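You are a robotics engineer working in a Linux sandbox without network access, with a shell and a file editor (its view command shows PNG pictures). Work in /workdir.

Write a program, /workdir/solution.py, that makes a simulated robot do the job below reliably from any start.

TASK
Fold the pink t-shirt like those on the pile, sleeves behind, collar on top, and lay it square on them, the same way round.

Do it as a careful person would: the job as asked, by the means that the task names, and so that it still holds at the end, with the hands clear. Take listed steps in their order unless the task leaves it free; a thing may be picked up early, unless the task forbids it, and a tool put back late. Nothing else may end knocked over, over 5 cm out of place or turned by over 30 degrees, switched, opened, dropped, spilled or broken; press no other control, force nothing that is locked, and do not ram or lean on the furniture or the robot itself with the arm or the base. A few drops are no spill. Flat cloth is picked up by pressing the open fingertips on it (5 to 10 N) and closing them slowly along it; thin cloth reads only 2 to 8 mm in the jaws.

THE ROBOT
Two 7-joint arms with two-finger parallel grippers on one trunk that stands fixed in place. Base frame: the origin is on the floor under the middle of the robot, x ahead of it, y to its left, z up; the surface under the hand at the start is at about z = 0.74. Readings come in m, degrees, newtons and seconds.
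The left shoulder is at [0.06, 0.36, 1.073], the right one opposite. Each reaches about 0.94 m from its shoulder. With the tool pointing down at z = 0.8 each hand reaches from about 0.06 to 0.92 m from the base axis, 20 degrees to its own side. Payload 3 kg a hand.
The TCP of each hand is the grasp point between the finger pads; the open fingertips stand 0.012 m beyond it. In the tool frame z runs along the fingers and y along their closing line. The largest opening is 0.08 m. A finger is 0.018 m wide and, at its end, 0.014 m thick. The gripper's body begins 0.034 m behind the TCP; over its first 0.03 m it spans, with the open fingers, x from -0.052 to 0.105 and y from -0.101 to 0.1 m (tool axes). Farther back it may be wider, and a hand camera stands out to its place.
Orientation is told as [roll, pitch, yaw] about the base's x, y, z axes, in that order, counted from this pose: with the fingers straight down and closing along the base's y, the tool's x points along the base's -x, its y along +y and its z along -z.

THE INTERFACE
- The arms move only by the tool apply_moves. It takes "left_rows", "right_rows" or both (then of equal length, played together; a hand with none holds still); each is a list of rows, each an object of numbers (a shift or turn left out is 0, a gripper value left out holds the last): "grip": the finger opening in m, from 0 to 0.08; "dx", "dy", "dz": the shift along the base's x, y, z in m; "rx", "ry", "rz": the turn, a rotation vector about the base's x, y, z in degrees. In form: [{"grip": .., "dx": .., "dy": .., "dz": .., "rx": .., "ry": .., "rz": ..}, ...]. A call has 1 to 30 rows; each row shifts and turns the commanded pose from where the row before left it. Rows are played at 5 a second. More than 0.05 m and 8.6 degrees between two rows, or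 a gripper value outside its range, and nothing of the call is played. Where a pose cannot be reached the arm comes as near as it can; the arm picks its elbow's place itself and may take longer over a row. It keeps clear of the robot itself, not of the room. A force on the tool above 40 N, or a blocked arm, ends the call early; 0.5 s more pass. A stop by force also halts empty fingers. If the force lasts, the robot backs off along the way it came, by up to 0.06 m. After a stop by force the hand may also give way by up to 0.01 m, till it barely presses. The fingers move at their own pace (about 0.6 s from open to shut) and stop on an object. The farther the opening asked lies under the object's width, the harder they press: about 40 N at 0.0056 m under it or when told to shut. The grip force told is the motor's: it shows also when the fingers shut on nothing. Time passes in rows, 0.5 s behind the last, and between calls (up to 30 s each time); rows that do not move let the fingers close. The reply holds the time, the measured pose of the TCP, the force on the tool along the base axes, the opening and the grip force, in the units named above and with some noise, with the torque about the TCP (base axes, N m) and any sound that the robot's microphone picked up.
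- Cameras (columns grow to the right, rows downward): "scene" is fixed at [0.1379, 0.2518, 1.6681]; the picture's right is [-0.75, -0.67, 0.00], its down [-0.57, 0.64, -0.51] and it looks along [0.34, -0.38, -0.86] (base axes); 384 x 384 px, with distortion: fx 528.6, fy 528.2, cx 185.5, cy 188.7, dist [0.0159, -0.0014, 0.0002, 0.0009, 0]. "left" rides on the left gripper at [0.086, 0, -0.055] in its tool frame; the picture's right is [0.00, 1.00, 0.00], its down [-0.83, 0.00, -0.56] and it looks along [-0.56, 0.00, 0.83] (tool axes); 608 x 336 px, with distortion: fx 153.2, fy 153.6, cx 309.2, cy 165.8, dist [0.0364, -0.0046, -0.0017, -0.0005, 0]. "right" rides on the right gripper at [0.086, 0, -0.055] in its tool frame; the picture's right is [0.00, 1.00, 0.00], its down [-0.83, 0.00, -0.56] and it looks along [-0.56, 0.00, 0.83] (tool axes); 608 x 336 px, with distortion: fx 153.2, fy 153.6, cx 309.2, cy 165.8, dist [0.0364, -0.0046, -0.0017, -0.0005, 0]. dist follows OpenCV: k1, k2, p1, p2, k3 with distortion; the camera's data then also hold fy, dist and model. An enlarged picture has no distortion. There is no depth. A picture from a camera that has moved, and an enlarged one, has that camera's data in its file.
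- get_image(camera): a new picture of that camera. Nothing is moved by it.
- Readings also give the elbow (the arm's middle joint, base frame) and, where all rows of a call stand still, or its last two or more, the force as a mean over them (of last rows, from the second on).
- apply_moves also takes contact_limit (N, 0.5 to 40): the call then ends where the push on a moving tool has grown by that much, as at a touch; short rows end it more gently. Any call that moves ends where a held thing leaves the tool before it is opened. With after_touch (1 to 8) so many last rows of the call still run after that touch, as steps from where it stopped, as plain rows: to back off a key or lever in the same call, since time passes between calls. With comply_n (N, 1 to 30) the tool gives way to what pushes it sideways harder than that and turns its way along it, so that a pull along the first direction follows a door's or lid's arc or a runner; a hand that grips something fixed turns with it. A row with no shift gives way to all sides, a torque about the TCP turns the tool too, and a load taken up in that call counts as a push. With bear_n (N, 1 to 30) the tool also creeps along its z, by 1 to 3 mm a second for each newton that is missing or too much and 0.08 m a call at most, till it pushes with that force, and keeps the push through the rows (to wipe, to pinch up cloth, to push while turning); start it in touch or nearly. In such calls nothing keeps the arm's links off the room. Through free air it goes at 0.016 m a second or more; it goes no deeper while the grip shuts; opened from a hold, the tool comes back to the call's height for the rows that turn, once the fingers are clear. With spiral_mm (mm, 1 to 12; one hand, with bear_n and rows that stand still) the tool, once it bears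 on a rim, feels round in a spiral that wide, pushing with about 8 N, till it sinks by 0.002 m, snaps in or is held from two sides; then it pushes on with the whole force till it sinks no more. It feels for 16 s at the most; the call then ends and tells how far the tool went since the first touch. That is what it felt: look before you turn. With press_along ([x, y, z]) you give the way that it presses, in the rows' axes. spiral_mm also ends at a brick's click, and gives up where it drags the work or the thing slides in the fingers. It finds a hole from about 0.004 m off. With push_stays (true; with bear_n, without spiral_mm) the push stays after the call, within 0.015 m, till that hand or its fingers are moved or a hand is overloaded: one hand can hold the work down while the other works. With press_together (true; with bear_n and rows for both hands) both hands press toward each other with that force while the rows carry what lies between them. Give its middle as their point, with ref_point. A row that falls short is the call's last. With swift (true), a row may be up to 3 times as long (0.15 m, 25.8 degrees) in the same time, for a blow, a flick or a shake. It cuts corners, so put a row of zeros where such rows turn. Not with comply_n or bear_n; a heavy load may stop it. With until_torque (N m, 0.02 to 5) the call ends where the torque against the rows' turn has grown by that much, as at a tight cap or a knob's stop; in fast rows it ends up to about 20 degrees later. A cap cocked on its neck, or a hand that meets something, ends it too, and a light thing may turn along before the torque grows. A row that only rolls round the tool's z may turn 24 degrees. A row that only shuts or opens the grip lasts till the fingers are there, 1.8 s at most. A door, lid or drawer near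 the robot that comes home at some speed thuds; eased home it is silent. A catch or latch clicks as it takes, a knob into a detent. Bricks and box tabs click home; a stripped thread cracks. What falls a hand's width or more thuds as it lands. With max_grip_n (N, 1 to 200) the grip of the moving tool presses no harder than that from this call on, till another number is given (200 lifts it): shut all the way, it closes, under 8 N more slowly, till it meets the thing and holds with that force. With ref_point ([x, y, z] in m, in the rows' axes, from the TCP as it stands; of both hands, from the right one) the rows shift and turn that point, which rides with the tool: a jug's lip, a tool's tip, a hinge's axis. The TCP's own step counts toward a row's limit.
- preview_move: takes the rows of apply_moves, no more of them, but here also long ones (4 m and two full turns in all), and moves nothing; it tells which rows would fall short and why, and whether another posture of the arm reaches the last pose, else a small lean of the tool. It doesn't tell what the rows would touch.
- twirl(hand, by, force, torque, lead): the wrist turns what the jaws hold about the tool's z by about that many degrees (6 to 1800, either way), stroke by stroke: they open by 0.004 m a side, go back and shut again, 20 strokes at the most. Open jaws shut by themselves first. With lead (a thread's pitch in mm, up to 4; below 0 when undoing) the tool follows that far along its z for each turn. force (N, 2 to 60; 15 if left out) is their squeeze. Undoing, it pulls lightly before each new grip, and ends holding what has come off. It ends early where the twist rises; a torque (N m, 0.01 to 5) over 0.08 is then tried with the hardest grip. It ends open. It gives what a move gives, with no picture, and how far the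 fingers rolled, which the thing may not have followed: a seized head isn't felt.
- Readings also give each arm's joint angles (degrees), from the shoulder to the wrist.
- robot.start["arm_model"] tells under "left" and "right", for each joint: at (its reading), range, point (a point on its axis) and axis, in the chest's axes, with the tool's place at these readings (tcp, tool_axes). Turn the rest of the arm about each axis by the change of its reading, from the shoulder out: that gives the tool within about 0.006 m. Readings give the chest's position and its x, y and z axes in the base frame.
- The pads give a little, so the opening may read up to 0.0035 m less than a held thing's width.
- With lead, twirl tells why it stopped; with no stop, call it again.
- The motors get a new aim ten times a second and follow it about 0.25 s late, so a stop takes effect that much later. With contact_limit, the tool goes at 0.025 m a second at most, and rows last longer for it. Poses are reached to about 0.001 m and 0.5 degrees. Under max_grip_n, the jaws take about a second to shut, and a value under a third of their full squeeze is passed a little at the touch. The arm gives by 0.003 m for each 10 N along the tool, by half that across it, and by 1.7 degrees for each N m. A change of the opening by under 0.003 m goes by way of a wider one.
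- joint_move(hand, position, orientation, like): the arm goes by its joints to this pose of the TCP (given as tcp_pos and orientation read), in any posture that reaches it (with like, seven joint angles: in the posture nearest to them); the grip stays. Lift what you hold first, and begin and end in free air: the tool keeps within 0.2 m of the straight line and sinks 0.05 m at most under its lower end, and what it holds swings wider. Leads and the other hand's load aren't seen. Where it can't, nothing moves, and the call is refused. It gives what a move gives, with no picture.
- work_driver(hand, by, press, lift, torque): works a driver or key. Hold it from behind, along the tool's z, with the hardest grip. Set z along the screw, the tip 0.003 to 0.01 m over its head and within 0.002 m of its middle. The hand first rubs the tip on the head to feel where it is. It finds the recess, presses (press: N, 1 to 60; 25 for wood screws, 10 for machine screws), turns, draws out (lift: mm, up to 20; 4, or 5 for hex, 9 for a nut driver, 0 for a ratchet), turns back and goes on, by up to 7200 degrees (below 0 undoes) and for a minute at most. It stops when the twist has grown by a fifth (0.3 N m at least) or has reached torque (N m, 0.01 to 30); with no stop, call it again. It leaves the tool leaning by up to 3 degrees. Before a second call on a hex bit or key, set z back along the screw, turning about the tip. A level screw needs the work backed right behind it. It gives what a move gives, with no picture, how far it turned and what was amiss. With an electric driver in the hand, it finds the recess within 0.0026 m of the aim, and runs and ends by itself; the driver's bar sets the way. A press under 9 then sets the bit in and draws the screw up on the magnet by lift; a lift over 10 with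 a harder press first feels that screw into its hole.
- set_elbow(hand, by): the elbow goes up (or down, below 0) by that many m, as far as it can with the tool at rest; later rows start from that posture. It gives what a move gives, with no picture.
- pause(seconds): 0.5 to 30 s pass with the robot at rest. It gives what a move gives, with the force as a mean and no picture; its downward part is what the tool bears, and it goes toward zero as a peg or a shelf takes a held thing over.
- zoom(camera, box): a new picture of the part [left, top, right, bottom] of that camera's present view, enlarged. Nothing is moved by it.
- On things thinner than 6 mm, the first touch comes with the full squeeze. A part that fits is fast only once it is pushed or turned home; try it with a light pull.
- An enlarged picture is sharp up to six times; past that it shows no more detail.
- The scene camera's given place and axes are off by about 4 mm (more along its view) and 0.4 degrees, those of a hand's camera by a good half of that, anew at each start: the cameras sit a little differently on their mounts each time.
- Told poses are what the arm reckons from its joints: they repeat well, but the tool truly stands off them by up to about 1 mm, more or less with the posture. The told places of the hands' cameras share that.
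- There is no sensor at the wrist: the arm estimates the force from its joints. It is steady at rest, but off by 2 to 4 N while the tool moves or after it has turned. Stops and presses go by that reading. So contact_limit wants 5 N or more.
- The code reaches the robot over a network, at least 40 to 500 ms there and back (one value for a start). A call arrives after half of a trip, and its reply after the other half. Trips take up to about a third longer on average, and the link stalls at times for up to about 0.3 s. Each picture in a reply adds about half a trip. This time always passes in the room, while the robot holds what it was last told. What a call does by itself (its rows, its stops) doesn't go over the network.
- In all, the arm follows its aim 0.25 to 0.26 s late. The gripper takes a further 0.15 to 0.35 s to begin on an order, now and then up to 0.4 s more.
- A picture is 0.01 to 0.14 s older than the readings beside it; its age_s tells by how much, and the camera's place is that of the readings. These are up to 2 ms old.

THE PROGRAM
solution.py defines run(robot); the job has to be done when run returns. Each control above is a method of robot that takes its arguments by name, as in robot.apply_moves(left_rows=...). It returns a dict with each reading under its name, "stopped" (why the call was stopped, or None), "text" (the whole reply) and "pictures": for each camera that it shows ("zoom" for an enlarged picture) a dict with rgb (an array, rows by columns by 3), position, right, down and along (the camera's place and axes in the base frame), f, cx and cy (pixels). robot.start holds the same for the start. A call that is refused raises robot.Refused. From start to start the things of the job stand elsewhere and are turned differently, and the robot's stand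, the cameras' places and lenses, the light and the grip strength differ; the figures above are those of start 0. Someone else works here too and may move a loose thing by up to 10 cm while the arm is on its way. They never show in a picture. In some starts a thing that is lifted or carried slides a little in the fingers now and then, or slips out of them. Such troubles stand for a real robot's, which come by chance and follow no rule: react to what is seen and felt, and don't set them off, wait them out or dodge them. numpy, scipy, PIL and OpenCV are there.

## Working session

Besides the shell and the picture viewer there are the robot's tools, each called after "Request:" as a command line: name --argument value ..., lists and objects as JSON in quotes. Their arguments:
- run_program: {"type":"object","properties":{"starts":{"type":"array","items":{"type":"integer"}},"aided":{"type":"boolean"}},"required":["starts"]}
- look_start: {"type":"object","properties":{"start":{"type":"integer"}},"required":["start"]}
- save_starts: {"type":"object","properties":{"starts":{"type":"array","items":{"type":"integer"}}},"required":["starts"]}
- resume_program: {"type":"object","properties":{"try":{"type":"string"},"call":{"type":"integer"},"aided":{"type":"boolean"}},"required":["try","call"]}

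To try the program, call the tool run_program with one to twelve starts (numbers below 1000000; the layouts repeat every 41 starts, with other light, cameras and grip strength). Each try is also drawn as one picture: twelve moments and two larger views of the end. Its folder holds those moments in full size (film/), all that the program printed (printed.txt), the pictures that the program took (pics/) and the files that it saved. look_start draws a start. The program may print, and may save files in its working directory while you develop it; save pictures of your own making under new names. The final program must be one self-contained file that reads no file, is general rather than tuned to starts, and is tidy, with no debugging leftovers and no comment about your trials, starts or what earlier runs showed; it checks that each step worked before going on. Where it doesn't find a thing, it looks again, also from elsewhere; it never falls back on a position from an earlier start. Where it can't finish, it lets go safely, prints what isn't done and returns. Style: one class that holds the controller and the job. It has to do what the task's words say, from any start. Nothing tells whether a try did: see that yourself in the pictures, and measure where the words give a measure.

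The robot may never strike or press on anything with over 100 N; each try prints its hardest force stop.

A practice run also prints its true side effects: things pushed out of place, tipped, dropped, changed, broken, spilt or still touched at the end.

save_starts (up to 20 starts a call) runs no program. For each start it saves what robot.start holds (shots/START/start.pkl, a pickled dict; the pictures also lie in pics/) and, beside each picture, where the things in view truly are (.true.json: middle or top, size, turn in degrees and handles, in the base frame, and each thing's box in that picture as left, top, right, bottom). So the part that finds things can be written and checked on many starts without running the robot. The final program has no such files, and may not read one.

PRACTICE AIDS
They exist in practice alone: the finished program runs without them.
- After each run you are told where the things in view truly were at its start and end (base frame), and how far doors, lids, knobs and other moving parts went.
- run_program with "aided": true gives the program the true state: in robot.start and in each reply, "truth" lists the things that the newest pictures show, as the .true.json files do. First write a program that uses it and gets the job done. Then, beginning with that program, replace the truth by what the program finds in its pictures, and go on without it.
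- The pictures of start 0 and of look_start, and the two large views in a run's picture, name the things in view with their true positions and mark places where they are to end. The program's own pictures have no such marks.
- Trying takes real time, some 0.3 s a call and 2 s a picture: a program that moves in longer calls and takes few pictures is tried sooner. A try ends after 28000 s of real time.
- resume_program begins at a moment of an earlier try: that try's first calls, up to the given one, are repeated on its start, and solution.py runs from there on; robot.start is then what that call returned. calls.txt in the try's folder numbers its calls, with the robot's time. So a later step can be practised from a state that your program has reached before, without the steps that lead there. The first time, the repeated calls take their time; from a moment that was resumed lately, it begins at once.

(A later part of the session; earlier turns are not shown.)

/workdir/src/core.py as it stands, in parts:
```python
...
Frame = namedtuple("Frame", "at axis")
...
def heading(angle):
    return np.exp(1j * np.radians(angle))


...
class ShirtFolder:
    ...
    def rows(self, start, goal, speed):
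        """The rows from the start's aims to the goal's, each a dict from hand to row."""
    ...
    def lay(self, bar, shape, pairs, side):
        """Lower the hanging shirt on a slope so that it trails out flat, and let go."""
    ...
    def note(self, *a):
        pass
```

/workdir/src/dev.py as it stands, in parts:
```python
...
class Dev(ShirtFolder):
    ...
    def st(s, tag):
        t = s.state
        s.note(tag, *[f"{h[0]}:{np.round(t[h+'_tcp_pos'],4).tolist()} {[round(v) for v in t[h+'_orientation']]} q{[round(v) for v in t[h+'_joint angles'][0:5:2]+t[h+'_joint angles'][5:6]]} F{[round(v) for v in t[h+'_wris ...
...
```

```bash
cd /workdir && sed -n 420,860p src/core.py; cat src/dev.py src/j5.py
```

```text
        return np.minimum(self.hand_room(hand, at, z, yaw), spare)

    def pinch_room(self, hand, at, yaw):
        """The room for a pinch, and the lean it takes; both fingertips have to stay level."""
        leans = np.radians([0, -8, 8, -16, 16, -24]).reshape(-1, *[1] * np.ndim(at * yaw))
        spare = self.spare_reach(hand, at, TOUCH_Z, leans * heading(yaw))
        lean = leans.ravel()[np.argmax(np.minimum(spare, 0), axis=0)]
        return np.minimum(self.hand_room(hand, at, TOUCH_Z, yaw), spare.max(axis=0)), lean * heading(yaw)

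    @staticmethod
    def arms_room(left, right):
        """Positive where each hand keeps clear of the other wrist and forearm, and can turn far enough."""
        room = (98 - abs(bearing(left - right, 90) - 90)) * 0.004
        for hand, own, other in ((LEFT, left, right), (RIGHT, right, left)):
            local = (other - own) / unit(own - SHOULDER[hand])
            room = least(room, 2 * (abs(local - np.clip(local.real, -0.1, 0)) - 0.135),
                         abs(local - np.minimum(local.real, 0)) - 0.08)
        return room

    def pair_room(self, left, right, closing=None):
        """The room for pinching two places at once, closing across their line unless told otherwise."""
        angle = bearing(left - right, 90)
        if closing is not None:
            angle = bearing(1j * closing, angle, 180)
        return least(self.pinch_room(LEFT, left, angle - 180)[0],
                     self.pinch_room(RIGHT, right, angle)[0], self.arms_room(left, right))

    def either_room(self, one, other, closing=None):
        return np.maximum(self.pair_room(one, other, closing), self.pair_room(other, one, closing))

    # ------------------------------------------------------------------ handling cloth

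    def touching(self, hand, at, yaw):
        tilt = self.pinch_room(hand, at, yaw)[1]
        return Aim(at, TOUCH_Z + 0.0008 + 0.007 * abs(tilt), yaw, tilt)

    def set_down_fingers(self, places, yaws, opening):
        """Bring the open fingertips down on the cloth. True if they met it above the table."""
        aims = {hand: self.touching(hand, at, yaws[hand])._replace(grip=opening) for hand, at in places.items()}
        above = [{hand: aim._replace(z=aim.z + height) for hand, aim in aims.items()} for height in (0.11, 0.03, 0.02)]
        self.move(*above)
        self.move(aims, contact_limit=7)
        return bool(self.state["stopped"])

    def pinch(self, places, yaws, opening=0.04):
        if self.set_down_fingers(places, yaws, opening):
            self.nudge(places, {}, {}, {}, {"grip": 0.0}, bear_n=6)
        else:
            self.nudge(places, {"grip": 0.0})
        missed = [hand for hand in places if not self.holds(hand)]
        if missed:
            self.nudge(missed, {"dz": 0.015}, {"grip": opening + 0.01}, {"dz": -0.013})
            self.nudge(missed, {}, {}, {}, {"grip": 0.0}, bear_n=7)
        self.check_hold(places)

    def holds(self, hand):
        return self.state[hand + "_opening"] > 0.0006

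    def check_hold(self, hands=HANDS):
        if not all(self.holds(hand) for hand in hands):
            raise Setback("the fingers hold no cloth")

    def pinch_pair(self, one, other, closing=None, opening=0.04):
        """Pinch two places, each with the hand that suits it. True if the left hand has the first."""
        in_order = self.pair_room(one, other, closing) >= self.pair_room(other, one, closing)
        left, right = (one, other) if in_order else (other, one)
        angle = bearing(left - right, 90)
        yaw = angle if closing is None else bearing(1j * closing, angle, 180)
        self.twist = yaw - angle
        self.pinch({LEFT: left, RIGHT: right}, {LEFT: yaw - 180, RIGHT: yaw}, opening)
        return in_order

    def let_go(self, away, opening=0.016):
        """Open a little, slip off the cloth in this direction and rise."""
        self.nudge(HANDS, {"grip": opening})
        off = {hand: self.pose(hand) for hand in HANDS}
        off = {hand: aim._replace(at=aim.at + 0.026 * away, z=aim.z + 0.007) for hand, aim in off.items()}
        self.move(off, {hand: aim._replace(z=aim.z + 0.083, grip=0.035) for hand, aim in off.items()}, speed=0.11)

    @staticmethod
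    def grasp_place(sight, corner, radius=0.028):
        """A place just inside the outline, next to this corner."""
        tip = sight.outline[np.argmin(abs(sight.outline - corner))]
        return sight.points[abs(sight.points - tip) < radius].mean()

    # ------------------------------------------------------------------ spreading the shirt

    def middle(self):
        """A place over the free part of the table that both hands reach with ease."""
        return complex(np.clip(self.table.real + 0.17, 0.5, 0.6), max(self.pile.at.imag + 0.38, 0.1))

    def draw_out(self, sight):
        """Hang the shirt from one tip, trail it on the table and take its lowest tip as well."""
        tips = sight.outline[::3]
        outward = unit(tips - np.array([sight.points[abs(sight.points - tip) < 0.05].mean() for tip in tips]))
        places, yaws = tips - 0.014 * outward, bearing(1j * outward, -70, 180)
        room = self.pinch_room(LEFT, places, yaws)[0]
        best = np.argmax(abs(tips - sight.points.mean()) - 10 * (room < 0))
        if room[best] < 0:
            raise Setback("the shirt is out of reach")
        self.pinch({LEFT: places[best]}, {LEFT: yaws[best]})
        middle = self.middle()
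        end = complex(middle.real, min(middle.imag + 0.27, (self.table + TABLE_SIZE).imag - 0.175))
        self.move({LEFT: self.pose(LEFT)._replace(z=TABLE_Z + 0.25)}, {LEFT: Aim(middle, TABLE_Z + 0.66, -90)})
        self.move({LEFT: Aim(end - 0.34j, TABLE_Z + 0.58, -90)}, {LEFT: Aim(end, TABLE_Z + 0.24, -90)}, speed=0.2)
        self.check_hold([LEFT])
        trail = self.find_shirt(self.photograph(RIGHT))
        if trail is None:
            raise Setback("the trailing shirt is not to be seen")
        behind = trail.outline[trail.outline.imag < end.imag]
        tip = behind[np.argmax(abs(behind - end))]
        place = self.grasp_place(trail, tip)
        yaws = bearing(place - tip, 90, 180) + np.array([0, -30, 30, -60, 60, -90])
        fits = self.pinch_room(RIGHT, place, yaws)[0] > 0
        if not fits.any():
            raise Setback("the shirt's lowest tip is out of reach")
        self.pinch({RIGHT: place}, {RIGHT: yaws[np.argmax(fits)]})
        self.twist = 0.0

    def lift_taut(self, depth, longest, slant=0.0, feel=True):
        """Raise the held shirt till it hangs free and draw the hands apart till its edge is taut."""
        start = self.bar()
        span = np.sqrt(start.span ** 2 + start.slant ** 2 - slant ** 2) - 0.005
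        at = self.middle() + 1j * min(self.off_walls(self.middle() + 0.5j * longest) - 0.175, 0)
        bar = Bar(at, TABLE_Z + depth + 0.08, np.clip(start.angle, 50, 110), span, slant)
        self.nudge(HANDS, {"dz": 0.03}, {"dz": 0.045})
        if feel:
            self.carry(bar)
            self.check_hold()
            self.carry(bar._replace(span=max(longest, span + 0.01)), contact_limit=5)
            self.note("taut", span, self.bar().span)
            longest = self.bar().span - 0.03
        bar = bar._replace(span=longest)
        self.carry(bar)
        self.check_hold()
        return bar

    def plan_lay(self, bar, shape, pairs, side):
        """Where to lay the hanging shirt down: the hands' last Bar, the way they drag it and how far.

        shape and pairs (to be pinched next) are told along that bar and back from it.
        """
        depth = shape.imag.max()
        x, y, angle = (part.ravel() for part in np.meshgrid(
            np.arange(0.28, 0.92, 0.01), np.arange(-0.15, 0.5, 0.02), np.arange(0, 181, 5)))
        at, along = x + 1j * y, heading(angle)
        drag = side * 1j * along

        def laid(point):
            return at + point.real * along - point.imag * drag

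        def hands(back):
            places = {hand: laid(SIDE[hand] * bar.span / 2 + 1j * back) for hand in HANDS}
            z = TABLE_Z + np.clip(back + 0.03, 0.025, depth + 0.04)
            return least(self.arms_room(*places.values()), *(
                self.free_room(hand, places[hand], z, angle - 90 - 90 * SIDE[hand]) for hand in HANDS))

        strokes = depth + np.arange(-0.06, 0.141, 0.02)
        starts = np.array([np.minimum(hands(back), self.off_pile(laid(1j * back)) - 0.15) for back in strokes])
        stroke = strokes[np.maximum(np.cumprod(starts > 0, axis=0).sum(axis=0) - 1, 0)]
        room = least(hands(-0.025), hands(depth / 2), starts[0])
        cloth = least(*(self.cloth_room(laid(point)) for point in shape))
        score = 8 * np.minimum(room, 0) + np.minimum(room, 0.01) + 3 * np.minimum(cloth, 0.015) + 0.5 * stroke
        for one, other in pairs:
            score += 0.6 * np.minimum(self.either_room(laid(one), laid(other)), 0.02)
        score -= 0.05 * abs(laid(shape.mean()) - self.middle()) + 2e-4 * abs(angle - 80)
        best = np.argmax(score)
        self.note("lay", at[best], angle[best], side, "room", room[best], "cloth", cloth[best], "stroke", stroke[best])
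        return bar._replace(at=at[best], z=TOUCH_Z + 0.013, angle=angle[best]), drag[best], stroke[best]

    def lay(self, bar, shape, pairs, side):
        """Lower the hanging shirt on a slope so that it trails out flat, and let go."""
        end, drag, stroke = self.plan_lay(bar, shape, pairs, side)
        depth = shape.imag.max()
        slope = [(stroke, depth + 0.02, 1, 0), (stroke - 0.015, depth - 0.03, 1, 0), (0.1, 0.065, 0.4, 15),
                 (0.04, 0.015, 0.1, 25), (0, 0, 0, 25)]
        self.carry(*(end._replace(at=end.at - back * drag, z=end.z + height, slant=share * bar.slant,
                                  tilt=-drag * np.radians(lean)) for back, height, share, lean in slope), speed=0.2)
        self.check_hold()
        self.let_go(drag)

    def open_out(self, sight):
        """Take the shirt by two far ends and lay it down, which leaves it doubled over at most once."""
        self.lays = 0
        self.draw_out(sight)
        bar = self.lift_taut(0.37, 0.58)
        shape = np.array([-bar.span / 2, bar.span / 2, 0.25 + 0.25j, -0.1 + 0.33j, 0.1 + 0.33j, -0.25 + 0.2j])
        self.lay(bar, shape, [(0.26 + 0.22j, -0.1 + 0.27j)], -1)

    def lay_by_side(self, sight, flank):
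        """Hang the shirt from a hem corner and the sleeve above it, and lay it out face down."""
        hem, sleeve = self.grasp_place(sight, flank.hem), self.grasp_place(sight, flank.sleeve)
        inner = [flank.hem + along * flank.up - 0.05 * flank.out for along in (0.05, 0.33)]
        if self.make_room(sight, [inner], lambda moved: self.either_room(moved(hem), moved(sleeve))):
            return
        self.lays += 1
        collar = -1 if self.pinch_pair(hem, sleeve) else 1
        # Dragging the held edge away from the body keeps the upper face up; the other way turns it over.
        side = np.sign((flank.out / (collar * (sleeve - hem))).imag) * (1 if sight.flower is None else -1)
        bar = self.lift_taut(0.46, self.hs[0], collar * self.hs[1], False)
        shape = collar * np.array([-0.18, 0.18, 0.27, 0.24, 0.06, -0.26]) + 1j * np.array([0, 0, 0.21, 0.32, 0.47, 0.32])
        self.lay(bar, shape, [shape[:2], shape[-2:] - 0.03j], side)

    # ------------------------------------------------------------------ folding

    def make_room(self, sight, presses, need):
        """Slide the shirt under both hands if need(move) finds no room where it lies. True if it was slid."""
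        if need(lambda place: place) > -0.008:
            return False
        middle = sight.points.mean()
        x, y, turn = (part.ravel() for part in np.meshgrid(
            np.arange(-0.2, 0.201, 0.0125), np.arange(-0.32, 0.321, 0.02), np.arange(-150, 151, 7.5)))
        shift = x + 1j * y

        def moved(place, share=1.0, pick=slice(None)):
            return middle + share * shift[pick] + (place - middle) * heading(share * turn[pick])

        rim = cv2.approxPolyDP(cv2.convexHull(self.cells(sight.outline)), 4, True)[:, 0]
        rim = GRID[rim[:, 1], rim[:, 0]]
        cloth = least(*(self.cloth_room(moved(place)) for place in rim),
                      *(self.cloth_room(moved(place, 0.5)) + 0.02 for place in rim))
        gain = 3 * np.minimum(need(moved), 0.025) + 2 * np.minimum(cloth, 0.01) - 0.1 * abs(shift) - 3e-4 * abs(turn)
        plans = []
        for left, right in [order for pair in presses for order in (pair, pair[::-1])]:
            hands = least(*(self.pair_room(moved(left, share), moved(right, share)) for share in (0, 0.5, 1)))
            pick = np.argmax(gain - 10 * (hands < 0))
            if hands[pick] >= 0:
                plans.append((gain[pick], pick, {LEFT: left, RIGHT: right}))
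        if not plans:
            raise Setback("the shirt lies where the hands cannot slide it")
        _, pick, places = max(plans, key=lambda plan: plan[0])
        self.note("slide", shift[pick], turn[pick], need(moved)[pick], cloth[pick])
        angle = bearing(places[LEFT] - places[RIGHT], 90)
        self.set_down_fingers(places, {LEFT: angle - 180, RIGHT: angle}, 0.045)
        self.nudge(HANDS, {}, {}, {}, bear_n=5)
        down = {hand: self.pose(hand) for hand in HANDS}
        self.move(*({hand: self.touching(hand, moved(aim.at, share, pick), aim.yaw + share * turn[pick])._replace(z=aim.z)
                     for hand, aim in down.items()} for share in np.linspace(0, 1, 3 + int(abs(turn[pick]) / 15))[1:]), speed=0.12, bear_n=5)
        self.nudge(HANDS, {"dz": 0.03}, {"dz": 0.045})
        self.up = self.up and self.up * heading(turn[pick])
        return True

    def turn_over(self, radii, outward, rest):
        """Swing the held edge over on these radii, bring it down `rest` above the table and let go."""
        start = {hand: self.pose(hand) for hand in HANDS}
        self.move(*({hand: self.leaning(hand, aim.at - outward * radius * (1 - np.cos(np.pi * share)),
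                                        TOUCH_Z + rest * share + 0.78 * radius * np.sin(np.pi * share),
                                        aim.yaw, outward * np.radians(25) * max(2 * share - 1, 0))
                     for (hand, aim), radius in zip(start.items(), radii)} for share in np.linspace(0, 1, 8)[1:]),
                  speed=0.16)
        self.check_hold()
        self.let_go(-outward)

    def plan_side_fold(self, sight, flanks):
        """If the shirt lies smooth on its face with a side still out: that Flank and the Frame of its fold."""
        collar, misfit = self.find_collar(sight)
        area = len(sight.points) * CELL ** 2
        plans = []
        for flank in flanks:
            up = unit(collar.at - flank.hem + 0.17 * flank.out)
            out = flank.out * up / flank.up
            along, across = ((sight.outline - collar.at) / up).real, ((sight.outline - collar.at) / out).real
            length, reach = ((collar.at - flank.hem) / up).real, ((flank.sleeve - collar.at) / out).real
            far = (across < 0) & (along > -0.42) & (along < -0.06)
            if far.sum() < 100:
                continue
            edge, stray = self.fit_line(sight.outline[far][np.argsort(along[far])])
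            half = ((collar.at - edge.at) / edge.axis * up / out).real
            self.note("side", area, misfit, "L", length, "reach", reach, -across.min(), "skew",
                      float(bearing(collar.axis / up)), float(bearing(flank.up / up)), "stray", stray, "half", half,
                      "hemw", ((flank.hem - edge.at) / edge.axis * up / out).real, sight.flower is not None)
            if (sight.flower is not None or misfit > 0.0078 or length < 0.44 or abs(reach - 0.25) > 0.03
                    or abs(bearing(collar.axis / up)) > 12):
                continue
            if area > 0.162 and len(flanks) > 1:
                low, high = flank.hem - (0.17 - HEM_WIDTH / 2) * out, collar.at + TOP_WIDTH / 2 * out
            elif area > 0.122 and stray < 0.004 and abs(half - TOP_WIDTH / 2) < 0.022:
                low = edge.at + ((flank.hem - edge.at) / edge.axis).real * edge.axis + HEM_WIDTH * out
                high = collar.at + (np.clip(2 * half, TOP_WIDTH - 0.008, TOP_WIDTH + 0.012) - half) * out
            else:
                continue
            plans.append((flank, Frame(low, unit(high - low))))
        return max(plans, key=lambda plan: self.either_room(plan[0].hem, plan[0].sleeve), default=None)

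    def fold_side(self, sight, flank, fold):
        """Fold one side in, with its sleeve."""
        out = flank.out * fold.axis / flank.up
        places = [self.grasp_place(sight, corner) for corner in (flank.hem, flank.sleeve)]
        # Pinching draws the whole shirt a little toward the hands, and the bend takes up cloth.
        radii = [((place - fold.at) / out).real - 0.02 for place in places]
        ends = [place - 2 * radius * out for place, radius in zip(places, radii)]

        def need(moved):
            closing = moved(out) - moved(0j)
            return np.minimum(self.either_room(*map(moved, places), closing),
                              self.either_room(*map(moved, ends), closing) + 0.02)

        self.up = fold.axis
        if not self.make_room(sight, fold.at - 0.095 * out + (0.24 + PRESSES) * fold.axis, need):
            self.turn_over(radii if self.pinch_pair(*places, out) else radii[::-1], out, 0.015)

    def fit_box(self, sight, axis):
        """Frame and size of the rectangle round a folded shirt whose sides run roughly along the axis."""
        local = (sight.outline - sight.points.mean()) / axis
        beside = abs(local.real) < np.ptp(local.real) / 2 - 0.045
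        sides = [local[beside & (sign * local.imag > 0)] for sign in (1, -1)]
        axis *= unit(sum(self.fit_line(side[np.argsort(side.real)])[0].axis for side in sides))
        local = sight.outline / axis
        low, high = (complex(*np.percentile([local.real, local.imag], share, axis=1)) for share in (2, 98))
        return Frame((low + high) / 2 * axis, axis), high - low

    def fold_across(self, sight, strip, size):
        """Fold the strip's hem up to its collar."""
        local = (sight.points - strip.at) / strip.axis
        hem = local[local.real < 0.045 - size.real / 2].imag
        middle, half = (hem.max() + hem.min()) / 2, max(np.ptp(hem) / 2 - 0.016, 0.074)
        corners = np.array([complex(local.real[abs(local.imag - across) < 0.012].min() + 0.016, across)
                            for across in (middle + half, middle - half)])
        radii = -corners.real - 0.024
        places, ends = strip.at + corners * strip.axis, strip.at + (corners + 2 * radii + 0.02) * strip.axis

        def room(left, right, left_end, right_end):
            angle = bearing(left - right, 90)
            return least(self.pair_room(left, right), self.arms_room(left_end, right_end),
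                         self.free_room(LEFT, left_end, TABLE_Z + 0.05, angle - 180),
                         self.free_room(RIGHT, right_end, TABLE_Z + 0.05, angle))

        def need(moved):
            # With its collar toward the robot, the packet needs no turning before it is stacked.
            away, toward = (room(*map(moved, [*places[::order], *ends[::order]])) for order in (1, -1))
            return np.where(toward > -0.003, 0.02 + toward / 4, np.maximum(toward, np.minimum(away, 0)))

        if not self.make_room(sight, strip.at + PRESSES * strip.axis, need):
            in_order = self.pinch_pair(*places, opening=0.046)
            self.halved = True
            self.turn_over(radii if in_order else radii[::-1], -strip.axis, 0.02)

    # ------------------------------------------------------------------ stacking

    def stack(self, sight, packet, size):
        """Turn the face-down packet over onto the pile, held by its fold. False if it had to be slid first."""
        half = max(size.imag / 2 - 0.022, 0.075)
        left, right = (packet.at + complex(0.014 - size.real / 2, -side * half) * packet.axis for side in (1, -1))
        inner = self.rectangle(size / 2 - 0.045 - 0.04j) * packet.axis + packet.at

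        def need(moved):
            astray = abs(bearing(moved(left) - moved(right), 90) - 90)
            return np.where(astray < 60, self.pair_room(moved(left), moved(right)),
                            -0.001 * astray - 0.2 * abs(moved(packet.at) - self.middle()))

        if self.make_room(sight, [inner[::2], inner[1::2]], need):
            return False
        self.pinch_pair(left, right, opening=0.05)
        start, length = self.bar(), size.real - 0.032
        top = PILE_Z + length + 0.06
        self.carry(*(start._replace(at=start.at + length * (1 - np.cos(angle)) * packet.axis,
                                    z=start.z + length * np.sin(angle)) for angle in np.radians([20, 40, 60])),
                   start._replace(at=start.at + 0.7 * length * packet.axis, z=top), speed=0.15)
        self.check_hold()
        axis = self.pile.axis
        end = start._replace(at=self.pile.at + (size.real / 2 - length) * axis, angle=bearing(1j * axis, 90))

        def over_pile(back, height, lean=0):
            """The hands on their way, drawn aside where the left one would not reach."""
            places = end.at + (back + 1j * np.arange(0, 0.15, 0.002)) * axis
            lefts = places + 0.5j * end.span * axis
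            spare = self.spare_reach(LEFT, lefts, PILE_Z + height, np.radians(55) * unit(lefts - SHOULDER[LEFT]))
            self.note("aside", back, np.argmax(spare > 0) * 0.002) if spare[0] <= 0 else None
            return end._replace(at=places[np.argmax(spare > 0)], z=PILE_Z + height, tilt=np.radians(lean) * axis)

        self.carry(over_pile(length + 0.04, top - PILE_Z), speed=0.15)
        self.check_hold()
        self.hanging()
        self.carry(over_pile(length + 0.04, length + 0.005), over_pile(length, length - 0.008),
                   over_pile(0.08, 0.08, 15), over_pile(0.03, 0.042, 25), over_pile(0, 0.03, 25), speed=0.1)
        self.check_hold()
        self.let_go(-axis, 0.03)
        return True

    def check_stack(self):
        """Look straight down on the pile. True if the shirt lies square on it with nothing sticking out."""
        self.move({LEFT: self.viewpoint(0.17), RIGHT: Aim(self.pile.at, 1.18, bearing(1j * self.pile.axis, 90), grip=0.08)})
        picture = self.photograph(RIGHT)
        return True

    # ------------------------------------------------------------------ the job

    def step(self):
        """Look at the shirt and do what it needs next. True once it lies on the pile."""
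        sight = self.survey(PACKET_Z if self.halved else CLOTH_Z)
        if self.up:
            box, size = self.fit_box(sight, self.up)
            fill = len(sight.points) * CELL ** 2 / (size.real * size.imag)
            self.note("box", box.at, float(bearing(box.axis)), size, fill)
            if fill > 0.85 and abs(size.imag - 0.208) < 0.024:
                self.up = box.axis
                if self.halved and abs(size.real - 0.243) < 0.022:
                    return self.stack(sight, box, size) and self.check_stack()
                if size.real > 0.46:
                    return self.fold_across(sight, box, size)
        self.up, self.halved = None, False
        flanks = self.find_flanks(sight)
        plan = self.plan_side_fold(sight, flanks)
        if plan:
            return self.fold_side(sight, *plan)
        if flanks and self.lays < 4:
            return self.lay_by_side(sight, max(flanks, key=lambda flank: min(self.either_room(flank.hem, flank.sleeve), -0.02)))
        return self.open_out(sight)

    def let_go_safely(self):
        """Put down whatever the hands hold in the middle of the table, open them and raise them."""
        now = {hand: self.pose(hand) for hand in HANDS}
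        high = [hand for hand in HANDS if self.holds(hand) and now[hand].z > PILE_Z + 0.02]
        try:
            if high:
                shift = self.middle() + 0.08 + 0.08j - np.mean([now[hand].at for hand in high])
                over = {hand: Aim(aim.at + shift, max(aim.z, TABLE_Z + 0.4), aim.yaw) for hand, aim in now.items()}
                self.move(over, {hand: aim._replace(z=TABLE_Z + 0.1) for hand, aim in over.items()})
        except (Setback, self.robot.Refused):
            pass
        self.nudge(HANDS, {"grip": 0.06}, {"dz": 0.045}, {"dz": 0.045})

    def work(self):
        trouble = "the shirt would not fold neatly"
        while self.state["t"] < self.limit:
            try:
                if self.step():
                    return
            except (Setback, self.robot.Refused) as setback:
                trouble = setback
                self.note("SETBACK", setback)
                self.let_go_safely()
        print("The shirt is not folded and stacked:", trouble)

    def note(self, *a):
        pass


import time, pickle, traceback
class Spy:
    def __init__(s, r): s.r = r; s.start = r.start; s.Refused = r.Refused; s.calls = 0; s.truth = None; s.t = r.start.get('t', 0)
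    def __getattr__(s, n):
        def f(**k):
            o = getattr(s.r, n)(**k); s.calls += 1; s.t = o.get('t', s.t)
            for t in o.get('truth') or []:
                if t['name'] == 'pink t-shirt': s.truth = t
            for p in o['pictures'].values(): p['truth'] = o.get('truth')
            if n != 'preview_move' and (o['stopped'] or 'out of reach' in o['text']): s.log('STOP', (o['stopped'] or '')[:110], [l for l in o['text'].split('\n') if 'reach' in l])
            return o
        return f
class Dev(ShirtFolder):
    def __init__(s, robot):
        super().__init__(Spy(robot)); s.t0 = time.time(); s.n = 0; s.robot.log = s.note
        if 'left_tcp_pos' not in s.state: s.state = s.robot.pause(seconds=0.5)
    def note(s, *a):
        f = lambda x: np.round(x, 3) if isinstance(x, (float, complex, np.ndarray)) else x
        print(f"[{s.robot.calls} t={s.robot.t:.0f} w={time.time()-s.t0:.0f}]", *map(f, a), file=open('log.txt', 'a'))
    def st(s, tag):
        t = s.state
        s.note(tag, *[f"{h[0]}:{np.round(t[h+'_tcp_pos'],4).tolist()} {[round(v) for v in t[h+'_orientation']]} q{[round(v) for v in t[h+'_joint angles'][0:5:2]+t[h+'_joint angles'][5:6]]} F{[round(v) for v in t[h+'_wrist_force']]} o={t[h+'_opening']}".replace(', ', ',') for h in HANDS])
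    def tr(s, tag):
        t = s.robot.truth
        if t: s.note(tag, 'OC', str(t['own_corners']).replace(' ', ''), 'N', t['neck'], 'top', t['top_z'], 'open', t['lies_open'])
    def photograph(s, hand, *a):
        p = super().photograph(hand, *a); s.n += 1; name = f'v{s.n:02d}_{traceback.extract_stack()[-2].name.strip("<>").replace("listcomp","survey")}_{hand[0]}'
        p['table'] = s.table; p['pile'] = s.pile and tuple(s.pile); p['call'] = s.robot.calls
        cv2.imwrite(name + '.png', p['rgb'][..., ::-1]); pickle.dump(p, open(name + '.pkl', 'wb')); return p
    def survey(s, *a):
        o = super().survey(*a); s.note(f'survey v{s.n-1:02d}', 'area', len(o.points) * CELL ** 2, 'table', s.table, 'pile', s.pile.at, float(bearing(s.pile.axis))); s.tr(' '); return o
    def pinch(s, *a, **k):
        try: super().pinch(*a, **k)
        finally: s.st('pinch'); s.tr(' ')
class J(Dev):
    limit = 260
    def hanging(s):
        s.st('hanging'); s.photograph(RIGHT, WHOLE_VIEW); s.tr(' ')
    def lay_by_side(s, *a):
        s.var += 1; s.hs = [(0.33, 0.06), (0.33, 0.0), (0.315, 0.03)][s.var % 3]; s.note('HS', s.hs); return super().lay_by_side(*a)
    def job(s):
        s.var = round(s.state['right_tcp_pos'][0] * 1e4 + s.state['pictures']['scene']['f'] * 10) if 'scene' in s.state['pictures'] else 0
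        s.work(); s.tr('end')
def run(robot): J(robot).job()
```

```bash
cd /workdir && cat dev/lg.sh; cat dev/sv.py dev/big.py dev/mont.py dev/lay.py dev/fake.py; ls dev; nproc; ls runs/023_start6 | head -80
```

```text
# compact log: lg.sh run starts...
r=$1; shift
for k in "$@"; do echo "== $k"; grep -v " OC \|pinch l:\|survey v\|force on the tool changed\|hanging\|taut" runs/${r}_start$k/log.txt | grep -v "side 0.10\|side 0.11" | sed 's/ w=[0-9]*//; s/; the commanded.*//; s/stopped in //; s/the arm was //; s/out of reach, approached as far as the arm can//' | grep -v "SETBACK row" | uniq -f2 | cut -c1-150; done
# ortho sheet of survey pictures: sv.py cols files...
exec(open('/workdir/dev/off.py').read())
import re
ims=[]
for f in sorted(sys.argv[2:],key=lambda f:[int(x) for x in re.findall(r'\d+',f)]):
    p=ld(f); t=[t for t in p['truth'] or [] if t['name']=='pink t-shirt']; im=top(p)
    if t:
        t=t[0]; c=complex(*t['centre'][:2])
        for k,q in enumerate(t['own_corners']+[t['neck']]): cv2.circle(im,ShirtFolder.cells(complex(*q[:2])),3,[(0,255,0),(0,255,0),(0,255,255),(0,255,255),(255,255,255)][k],1)
    else:
        s=ShirtFolder(Fake); s.table=p['table']; s.pile=Frame(*p['pile']); si=s.find_shirt(p); c=si.points.mean() if si else .55+.1j
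    s=ShirtFolder(Fake); s.table=p.get('table'); s.pile=Frame(*(p.get('pile') or (0.423-0.375j,heading(7)))); si=s.find_shirt(p)
    for k,fl in enumerate(s.find_flanks(si) if si else []):
        cv2.arrowedLine(im,s.cells(fl.hem),s.cells(fl.sleeve),(255,255,0) if k==0 else (255,0,0),1,tipLength=.04)
    co,mf=s.find_collar(si); cv2.polylines(im,[s.cells(co.at+co.axis*np.r_[NECKLINE[::-1].conj(),NECKLINE])],False,(0,255,0))
    im=cv2.getRectSubPix(im,(310,310),tuple(map(float,ShirtFolder.cells(c))))[::-1,::-1].copy()
    cv2.putText(im,f.split('/')[-2].replace('start','')+' '+f.split('/')[-1][:7]+f" c{p.get('call')} m{mf*1000:.1f}",(3,12),0,.42,(0,255,255)); ims.append(im)
sheet(ims,int(sys.argv[1]))
# big.py cols size res files[@z]...
exec(open('/workdir/dev/off.py').read())
import re
ims=[]; size=float(sys.argv[2]); res=float(sys.argv[3])
for f in sorted(sys.argv[4:],key=lambda f:[int(x) for x in re.findall(r'\d+',f)]):
    z=CLOTH_Z
    if '@' in f: f,z=f.split('@'); z=float(z)
    p=ld(f); t=[t for t in p['truth'] or [] if t['name']=='pink t-shirt']
    if z>0.79: c=p['pile'][0]
    elif t: c=complex(*t[0]['centre'][:2])
    else:
        s=ShirtFolder(Fake); s.table=p['table']; s.pile=Frame(*p['pile']); si=s.find_shirt(p); c=si.points.mean() if si else .55+.1j
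    a=np.arange(size/2,-size/2,-res); Z=c+a[:,None]+1j*a
    im=np.nan_to_num(np.dstack(ShirtFolder.sample(p,Z,z)[::-1])-1); im=np.clip(im*190/np.percentile(im[...,2],80),0,255).astype('u1').copy()
    px=lambda q:(round((size/2-(q-c).imag)/res),round((size/2-(q-c).real)/res))
    for k,q in enumerate(t[0]['own_corners']+[t[0]['neck']] if t else []): cv2.circle(im,px(complex(*q[:2])),3,[(0,255,0),(0,255,0),(0,255,255),(0,255,255),(255,255,255)][k],1)
    if z>0.79: cv2.polylines(im,[np.array([px(q) for q in c+p['pile'][1]*ShirtFolder.rectangle(PILE_HALF)])],True,(0,255,0))
    cv2.line(im,(5,20),(5+round(.1/res),20),(0,255,255))
    cv2.putText(im,f.split('/')[-2].replace('start','')+' '+f.split('/')[-1][:-4]+f" c{p.get('call')}",(3,12),0,.42,(0,255,255)); ims.append(im)
sheet(ims,int(sys.argv[1]))
import sys,glob,cv2,numpy as np,os
# usage: mont.py cols scale files...
cols=int(sys.argv[1]); sc=float(sys.argv[2]); fs=sys.argv[3:]
ims=[cv2.imread(f) for f in fs]
ims=[cv2.resize(i,None,fx=sc,fy=sc,interpolation=cv2.INTER_AREA if sc<1 else cv2.INTER_CUBIC) for i in ims]
h=max(i.shape[0] for i in ims); w=max(i.shape[1] for i in ims)
W=np.zeros((h*((len(ims)+cols-1)//cols),w*cols,3),np.uint8)
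for k,(i,f) in enumerate(zip(ims,fs)):
    d=os.path.basename(os.path.dirname(f))
    cv2.putText(i,d.split('_')[-1].replace('start','s')+' '+os.path.basename(f)[:-4],(3,12),0,0.42,(0,255,255),1)
    W[k//cols*h:k//cols*h+i.shape[0],k%cols*w:k%cols*w+i.shape[1]]=i
cv2.imwrite('/workdir/m.png',W); print(W.shape)
LAY={0:(0.232-0.61j,0.465-0.25j,14),1:(0.228-0.61j,0.456-0.338j,10),10:(0.282-0.71j,0.497-0.38j,-6),11:(0.232-0.66j,0.491-0.269j,15),2:(0.228-0.71j,0.472-0.436j,7),3:(0.23-0.666j,0.423-0.375j,7),4:(0.428-0.658j,0.621-0.269j,21),5:(0.332-0.606j,0.56-0.294j,21),6:(0.436-0.66j,0.703-0.289j,28),7:(0.23-0.562j,0.405-0.248j,-16),8:(0.434-0.658j,0.721-0.42j,24),9:(0.332-0.562j,0.559-0.196j,13)}
def folder(k):
    s=ShirtFolder(Fake); s.table=LAY[k][0]; s.pile=Frame(LAY[k][1],heading(LAY[k][2])); return s
# kinematic dry run to catch coding errors
import pickle,sys,os,numpy as np
from scipy.spatial.transform import Rotation as Rot
ld=lambda f: pickle.load(open(f,'rb'))
class R:
    class Refused(Exception): pass
    def __init__(s,pl,pr):
        s.start=ld('/workdir/shots/0/start.pkl'); s.s=dict(s.start); s.s.update(pictures={},stopped=None,text=''); s.p={'left':[ld(f) for f in pl],'right':[ld(pr)]}; s.k={'left':0,'right':0}
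    def apply_moves(s,**k):
        for h in('left','right'):
            rows=k.get(h+'_rows',[]); assert len(rows)<=30
            for r in rows:
                assert all(isinstance(v,(float,int)) for v in r.values()),r
                d=np.array([r.get(a,0) for a in('dx','dy','dz')]); w=np.array([r.get(a,0) for a in('rx','ry','rz')]); m=3 if k.get('swift') else 1
                assert np.linalg.norm(d)<=.05*m and np.linalg.norm(w)<=8.6*m,r
                s.s[h+'_tcp_pos']=(s.s[h+'_tcp_pos']+d).tolist(); s.s[h+'_orientation']=(Rot.from_rotvec(w,degrees=True)*Rot.from_euler('xyz',s.s[h+'_orientation'],degrees=True)).as_euler('xyz',degrees=True).tolist()
                if 'grip' in r: s.s[h+'_opening']=max(r['grip'],.003)
        s.s['t']+=.7+.2*max(len(k.get(h+'_rows',[])) for h in('left','right')); return dict(s.s)
    def preview_move(s,**k): return dict(stopped=None,text='every row is in reach',pictures={})
    def pause(s,**k): return dict(s.s)
    joint_move=set_elbow=pause
    def zoom(s,camera,box):
        p=dict(s.p[camera][s.k[camera]%len(s.p[camera])]); s.k[camera]+=1; return dict(stopped=None,text='',pictures={'zoom':p},truth=p['truth'])
r=R([os.path.abspath(f) for f in sys.argv[2:]],os.path.abspath(sys.argv[1])); os.system('rm -rf /tmp/fk; mkdir /tmp/fk'); os.chdir('/tmp/fk'); g={}; exec(compile(open('/workdir/solution.py').read(),'/workdir/solution.py','exec'),g)
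try: g['run'](r)
finally: os.system('cut -c1-200 log.txt | grep -v " OC " | tail -40')
base.py
big.py
core_022.py
e1.py
e10.py
e11.py
e2.py
e3.py
e4.py
e5.py
e6.py
e7.py
e8.py
e9.py
fake.py
flat.py
half.py
lay.py
lg.sh
mont.py
o.py
off.py
ortho0.py
sv.py
vis.py
2
calls.txt
film
film.png
log.txt
pics
printed.txt
solution.py
v01_survey_l.pkl
v01_survey_l.png
v02_survey_r.pkl
v02_survey_r.png
v03_draw_out_r.pkl
v03_draw_out_r.png
v04_survey_l.pkl
v04_survey_l.png
v05_survey_r.pkl
v05_survey_r.png
v06_survey_l.pkl
v06_survey_l.png
v07_survey_r.pkl
v07_survey_r.png
v08_survey_l.pkl
v08_survey_l.png
v09_survey_r.pkl
v09_survey_r.png
v10_survey_l.pkl
v10_survey_l.png
v11_survey_r.pkl
v11_survey_r.png
v12_survey_l.pkl
v12_survey_l.png
v13_survey_r.pkl
v13_survey_r.png
v14_draw_out_r.pkl
v14_draw_out_r.png
v15_survey_l.pkl
v15_survey_l.png
v16_survey_r.pkl
v16_survey_r.png
v17_draw_out_r.pkl
v17_draw_out_r.png
```

```bash
cd /workdir && cut -c1-260 runs/023_start6/log.txt | head -40; cat runs/023_start6/printed.txt; cat dev/off.py; python dev/mont.py 3 0.55 runs/023_start6/v0[1-7]*.png runs/023_start6/v09*.png runs/023_start6/v08*.png
```

```text
[3 t=2 w=4] survey v01 area 0.034 table (0.438-0.66j) pile (0.703-0.289j) 28.0
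[3 t=2 w=4]   OC [[0.55,-0.018,0.742],[0.635,-0.047,0.754],[0.61,0.084,0.741],[0.623,-0.088,0.741]] N [0.699, 0.075, 0.743] top 0.824 open 0.19
[6 t=9 w=62] pinch l:[0.731,0.0886,0.7564] [0,0,-36] q[16,8,-10,44] F[0,1,5] o=0.0023 r:[0.5695,-0.3,1.2697] [0,13,0] q[11,-5,2,106] F[0,1,1] o=0.08
[6 t=9 w=62]   OC [[0.551,-0.016,0.742],[0.638,-0.045,0.755],[0.607,0.087,0.741],[0.626,-0.086,0.741]] N [0.708, 0.085, 0.741] top 0.818 open 0.2
[12 t=28 w=284] pinch l:[0.6003,0.3703,0.9802] [0,0,-90] q[-6,5,-1,49] F[-1,0,-1] o=0.0022 r:[0.631,0.0167,0.7545] [0,0,120] q[25,10,-12,39] F[0,1,4] o=0.0036
[12 t=28 w=284]   OC [[0.635,0.011,0.757],[0.603,0.102,0.745],[0.577,0.306,0.776],[0.68,0.281,0.753]] N [0.598, 0.371, 0.935] top 0.977 open 0.26
[15 t=36 w=352] taut 0.416 0.578
[16 t=36 w=361] lay (0.86+0.13j) 90 -1 room -0.017 cloth 0.032 stroke 0.45
[22 t=48 w=463] survey v04 area 0.107 table (0.438-0.66j) pile (0.674-0.234j) -17.0
[22 t=48 w=463]   OC [[0.885,-0.116,0.761],[0.595,0.041,0.742],[0.683,0.341,0.762],[0.692,0.174,0.741]] N [0.863, 0.396, 0.742] top 0.767 open 0.59
[22 t=48 w=463] side 0.107 0.014 L 0.064 reach -0.137 0.364 skew 32.51 -57.713 stray 0.032 half 0.247 hemw 0.275 False
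[22 t=48 w=463] HS (0.33, 0.0)
[24 t=55 w=485] STOP stopped in row 1 (left hand): the force on the tool changed by as much as was asked; the commanded pose now li []
[25 t=58 w=524] pinch l:[0.6857,0.3514,0.7565] [0,0,-103] q[1,0,1,30] F[2,0,7] o=0.0042 r:[0.6173,0.0468,0.7549] [0,0,77] q[29,8,-10,39] F[0,-1,8] o=0.0034
[25 t=58 w=524]   OC [[0.873,-0.117,0.76],[0.613,0.037,0.741],[0.685,0.343,0.752],[0.688,0.177,0.741]] N [0.857, 0.395, 0.742] top 0.764 open 0.58
[27 t=62 w=572] lay (0.46+0.21j) 90 1.0 room 0.01 cloth 0.022 stroke 0.41
[33 t=75 w=672] survey v06 area 0.162 table (0.438-0.66j) pile (0.674-0.234j) -17.0
[33 t=75 w=672]   OC [[0.688,-0.036,0.753],[0.448,0.039,0.742],[0.447,0.368,0.758],[0.893,0.244,0.741]] N [0.709, 0.437, 0.742] top 0.776 open 0.89
[33 t=75 w=672] side 0.162 0.006 L 0.44 reach 0.249 0.258 skew -4.854 -1.231 stray 0.022 half 0.246 hemw 0.283 False
[33 t=75 w=672] side 0.162 0.006 L 0.437 reach 0.278 0.228 skew 4.487 -5.288 stray 0.023 half 0.214 hemw 0.26 False
[33 t=75 w=672] HS (0.315, 0.03)
[36 t=87 w=758] pinch l:[0.4577,0.3783,0.7564] [0,0,-89] q[-2,0,3,5] F[0,0,6] o=0.0047 r:[0.4601,0.0488,0.7546] [0,0,90] q[35,10,-14,24] F[0,1,5] o=0.0043
[36 t=87 w=758]   OC [[0.684,-0.044,0.753],[0.46,0.044,0.741],[0.458,0.368,0.758],[0.892,0.247,0.741]] N [0.695, 0.436, 0.742] top 0.775 open 0.88
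[38 t=91 w=822] lay (0.47+0.21j) 85 1.0 room 0.026 cloth 0.016 stroke 0.43
[44 t=109 w=994] survey v08 area 0.162 table (0.438-0.66j) pile (0.674-0.234j) -17.0
[44 t=109 w=994]   OC [[0.682,-0.058,0.742],[0.454,0.052,0.742],[0.458,0.364,0.765],[0.935,0.242,0.743]] N [0.72, 0.426, 0.742] top 0.775 open 0.9
[44 t=109 w=994] side 0.162 0.006 L 0.441 reach 0.239 0.264 skew -2.974 -2.643 stray 0.022 half 0.251 hemw 0.273 False
[44 t=109 w=994] side 0.162 0.006 L 0.446 reach 0.28 0.22 skew 5.924 -3.25 stray 0.024 half 0.205 hemw 0.269 False
[44 t=109 w=994] HS (0.33, 0.06)
[46 t=116 w=1023] STOP stopped in row 1 (left hand): the force on the tool changed by as much as was asked; the commanded pose now li []
[47 t=120 w=1071] pinch l:[0.4759,0.3721,0.7562] [0,0,-94] q[-1,0,0,7] F[2,-1,5] o=0.0047 r:[0.4543,0.0518,0.7545] [0,0,86] q[38,8,-12,24] F[-2,0,6] o=0.0047
[47 t=120 w=1071]   OC [[0.672,-0.061,0.742],[0.455,0.06,0.747],[0.474,0.364,0.753],[0.925,0.238,0.743]] N [0.71, 0.423, 0.743] top 0.777 open 0.87
[49 t=124 w=1131] lay (0.46+0.21j) 90 1.0 room 0.01 cloth 0.022 stroke 0.41
[55 t=143 w=1300] survey v10 area 0.164 table (0.438-0.66j) pile (0.674-0.234j) -17.0
[55 t=143 w=1300]   OC [[0.705,-0.056,0.742],[0.429,0.055,0.741],[0.405,0.376,0.735],[0.888,0.29,0.744]] N [0.661, 0.429, 0.742] top 0.769 open 0.9
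[55 t=143 w=1300] side 0.164 0.012 L 0.483 reach 0.34 0.148 skew 8.931 -14.214 stray 0.013 half 0.124 hemw 0.277 False
[55 t=143 w=1300] side 0.164 0.012 L 0.393 reach 0.155 0.319 skew 1.73 -11.912 stray 0.035 half 0.305 hemw 0.3 False
[55 t=143 w=1300] HS (0.33, 0.0)
[57 t=149 w=1321] STOP stopped in row 1 (left hand): the force on the tool changed by as much as was asked; the commanded pose now li []
[58 t=155 w=1398] pinch l:[0.4289,0.3701,0.7562] [0,0,-88] q[-2,0,-2,2] F[-2,1,6] o=0.0046 r:[0.4434,0.0414,0.7549] [0,0,93] q[38,7,-10,22] F[0,0,7] o=0.0038
The shirt is not folded and stacked: the shirt would not fold neatly
import pickle,glob,sys,time
exec(open('/workdir/src/core.py').read())
def ld(f): return pickle.load(open(f,'rb'))
class Fake: start=ld('/workdir/shots/0/start.pkl')
def top(p,z=CLOTH_Z): return np.nan_to_num(np.dstack(ShirtFolder.sample(p,GRID,z)[::-1])-1).astype('u1').copy()
def sheet(ims,cols,f='/workdir/m.png'):
    ims=list(ims)
    while len(ims)%cols: ims.append(ims[0]*0)
    cv2.imwrite(f,np.vstack([np.hstack(ims[i:i+cols]) for i in range(0,len(ims),cols)]))
(549, 1002, 3)
```

View /workdir/m.png

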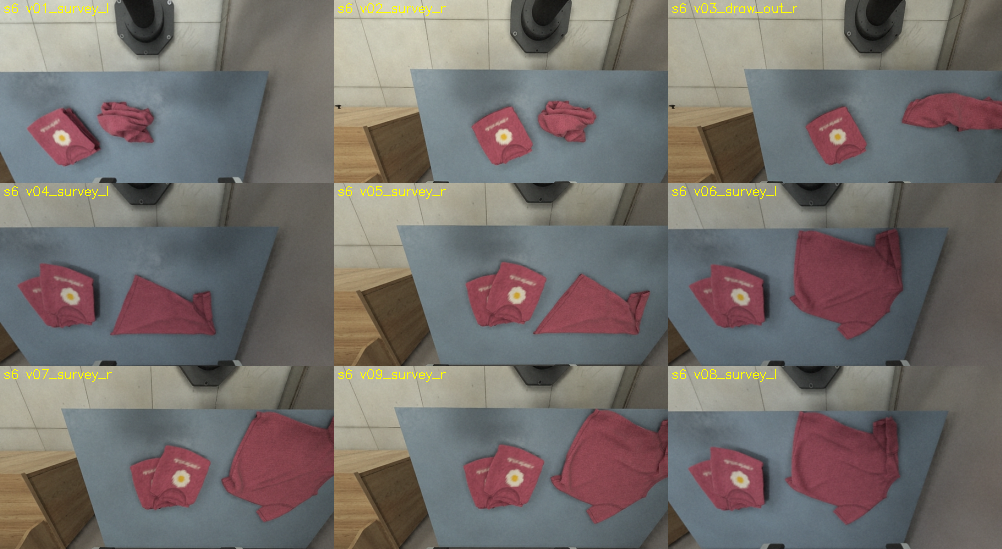

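```bash
cd /workdir && sed -n 1,24p runs/023_start6/calls.txt | cut -c1-200; ls runs/023_start6/film runs/023_start6/pics | head -60; python dev/mont.py 3 0.8 $(ls runs/023_start6/film/* | head -6)
```

```text
1 2.1 s apply_moves
2 2.3 s zoom
3 2.6 s zoom
4 6.1 s apply_moves
5 7.6 s apply_moves
6 9.1 s apply_moves
7 12.7 s apply_moves
8 16.5 s apply_moves
9 16.7 s zoom
10 21.1 s apply_moves
11 22.5 s apply_moves
12 28.2 s apply_moves
13 29.4 s apply_moves
14 31.6 s apply_moves
15 35.6 s apply_moves
16 36.5 s apply_moves
17 42.3 s apply_moves
18 43.4 s apply_moves
19 45.2 s apply_moves
20 48.2 s apply_moves
21 48.4 s zoom
22 48.7 s zoom
23 52.8 s apply_moves
24 54.6 s apply_moves
runs/023_start6/film:
00_0s.png
01_21s.png
02_42s.png
03_55s.png
04_75s.png
05_98s.png
06_116s.png
07_139s.png
08_167s.png
09_190s.png
10_234s.png
11_271s.png

runs/023_start6/pics:
000_left.json
000_left.png
000_right.json
000_right.png
000_scene.json
000_scene.png
002_zoom.json
002_zoom.png
003_zoom.json
003_zoom.png
011_zoom.json
011_zoom.png
028_zoom.json
028_zoom.png
029_zoom.json
029_zoom.png
043_zoom.json
043_zoom.png
044_zoom.json
044_zoom.png
059_zoom.json
059_zoom.png
060_zoom.json
060_zoom.png
074_zoom.json
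074_zoom.png
075_zoom.json
075_zoom.png
089_zoom.json
089_zoom.png
090_zoom.json
090_zoom.png
097_zoom.json
097_zoom.png
111_zoom.json
111_zoom.png
112_zoom.json
112_zoom.png
120_zoom.json
120_zoom.png
(640, 1536, 3)
```

View /workdir/m.png

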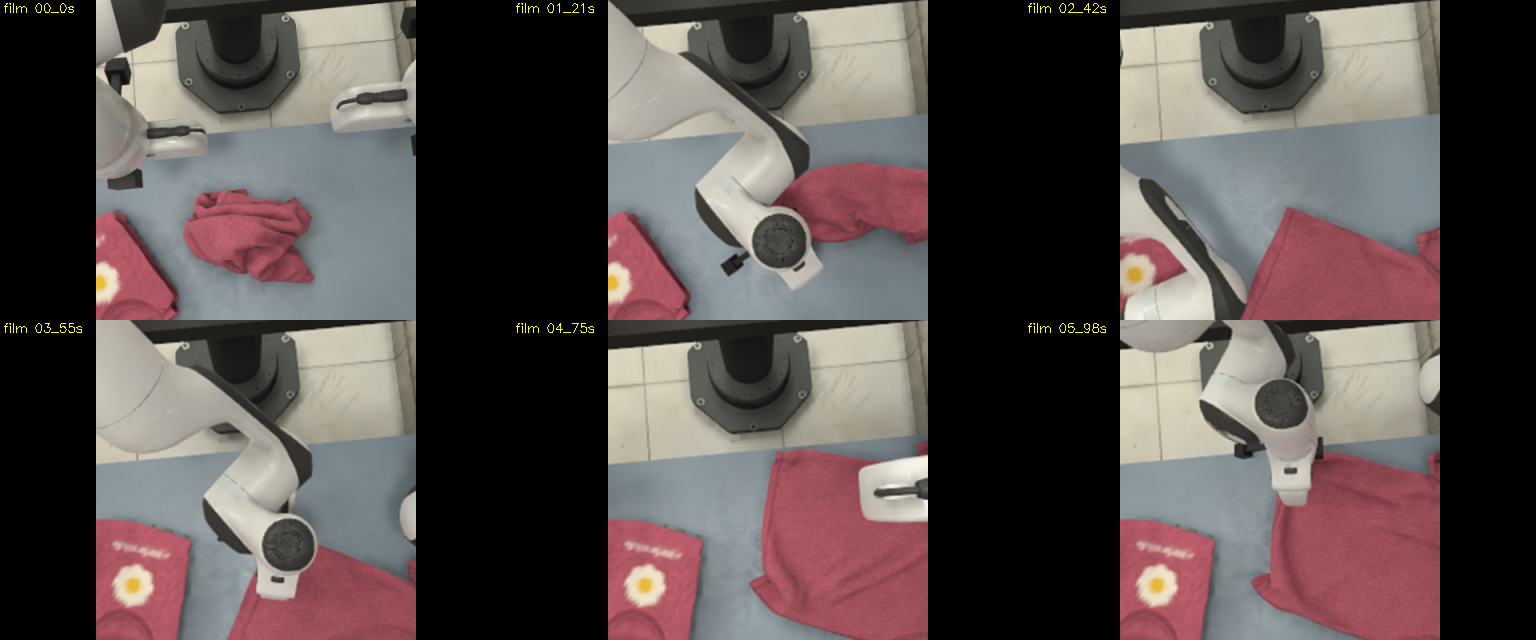

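```bash
cd /workdir && cp solution.py dev/sol_023.py && cat > solution.py <<'E'
def run(robot):
    o = robot.get_image(camera="scene")
    for t in o.get("truth") or []:
        print(t["name"], t.get("centre"), t.get("turn"), t.get("turn_deg"))
E
```

```text
(no output)
```

Request:
resume_program --try "023_start6" --call 16 --aided true

```text
start 6: the program ran to its end; ended at 37 s after 1 calls; force stops 0; side effects: class tee is still touched; picture: runs/024_start6/film.png
truly, at the start (base frame, m): pink t-shirt middle [0.636, -0.014, 0.765], its own corners (two of the hem, then the upper outer ends) [[0.55, -0.018, 0.742], [0.635, -0.047, 0.754], [0.61, 0.084, 0.741], [0.623, -0.088, 0.741]], the middle of its top edge [0.699, 0.075, 0.743], 19% lying open; folded pink t-shirt middle [0.704, -0.287, 0.792], turned -62.0 degrees; folded pink t-shirt middle [0.709, -0.292, 0.771], turned -61.0 degrees; folded pink t-shirt middle [0.712, -0.284, 0.75], turned -64.0 degrees
truly, at the end (base frame, m): pink t-shirt middle [0.593, 0.135, 1.089], its own corners (two of the hem, then the upper outer ends) [[0.626, -0.181, 1.192], [0.576, -0.013, 0.908], [0.516, 0.276, 0.994], [0.632, 0.124, 0.976]], the middle of its top edge [0.583, 0.35, 1.148], 17% lying open; folded pink t-shirt middle [0.704, -0.287, 0.792], turned -62.0 degrees; folded pink t-shirt middle [0.709, -0.292, 0.771], turned -61.0 degrees
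pink t-shirt [0.593, 0.135, 1.089] None None
folded pink t-shirt [0.704, -0.287, 0.792] None None
folded pink t-shirt [0.709, -0.292, 0.771] None None
```

```bash
cd /workdir && cat > src/j6.py <<'E'
class J(Dev):
    def play(s, rows, **o):
        for k in range(0, len(rows), 3):
            super().play(rows[k:k+3], **o); s.st('row')
            r = s.robot.get_image(camera='scene')
            s.note([(t['centre'], t.get('turn_degrees', t.keys() if k == 0 else 0)) for t in r['truth'] if 'folded' in t['name']][:1])
    def job(s):
        s.table = 0.438-0.66j; s.pile = Frame(0.703-0.289j, heading(28))
        bar = s.bar()
        shape = np.array([-bar.span / 2, bar.span / 2, 0.25 + 0.25j, -0.1 + 0.33j, 0.1 + 0.33j, -0.25 + 0.2j])
        s.lay(bar, shape, [(0.26 + 0.22j, -0.1 + 0.27j)], -1)
def run(robot): J(robot).job()
E
cat src/core.py src/dev.py src/j6.py > solution.py
```

```text
(no output)
```

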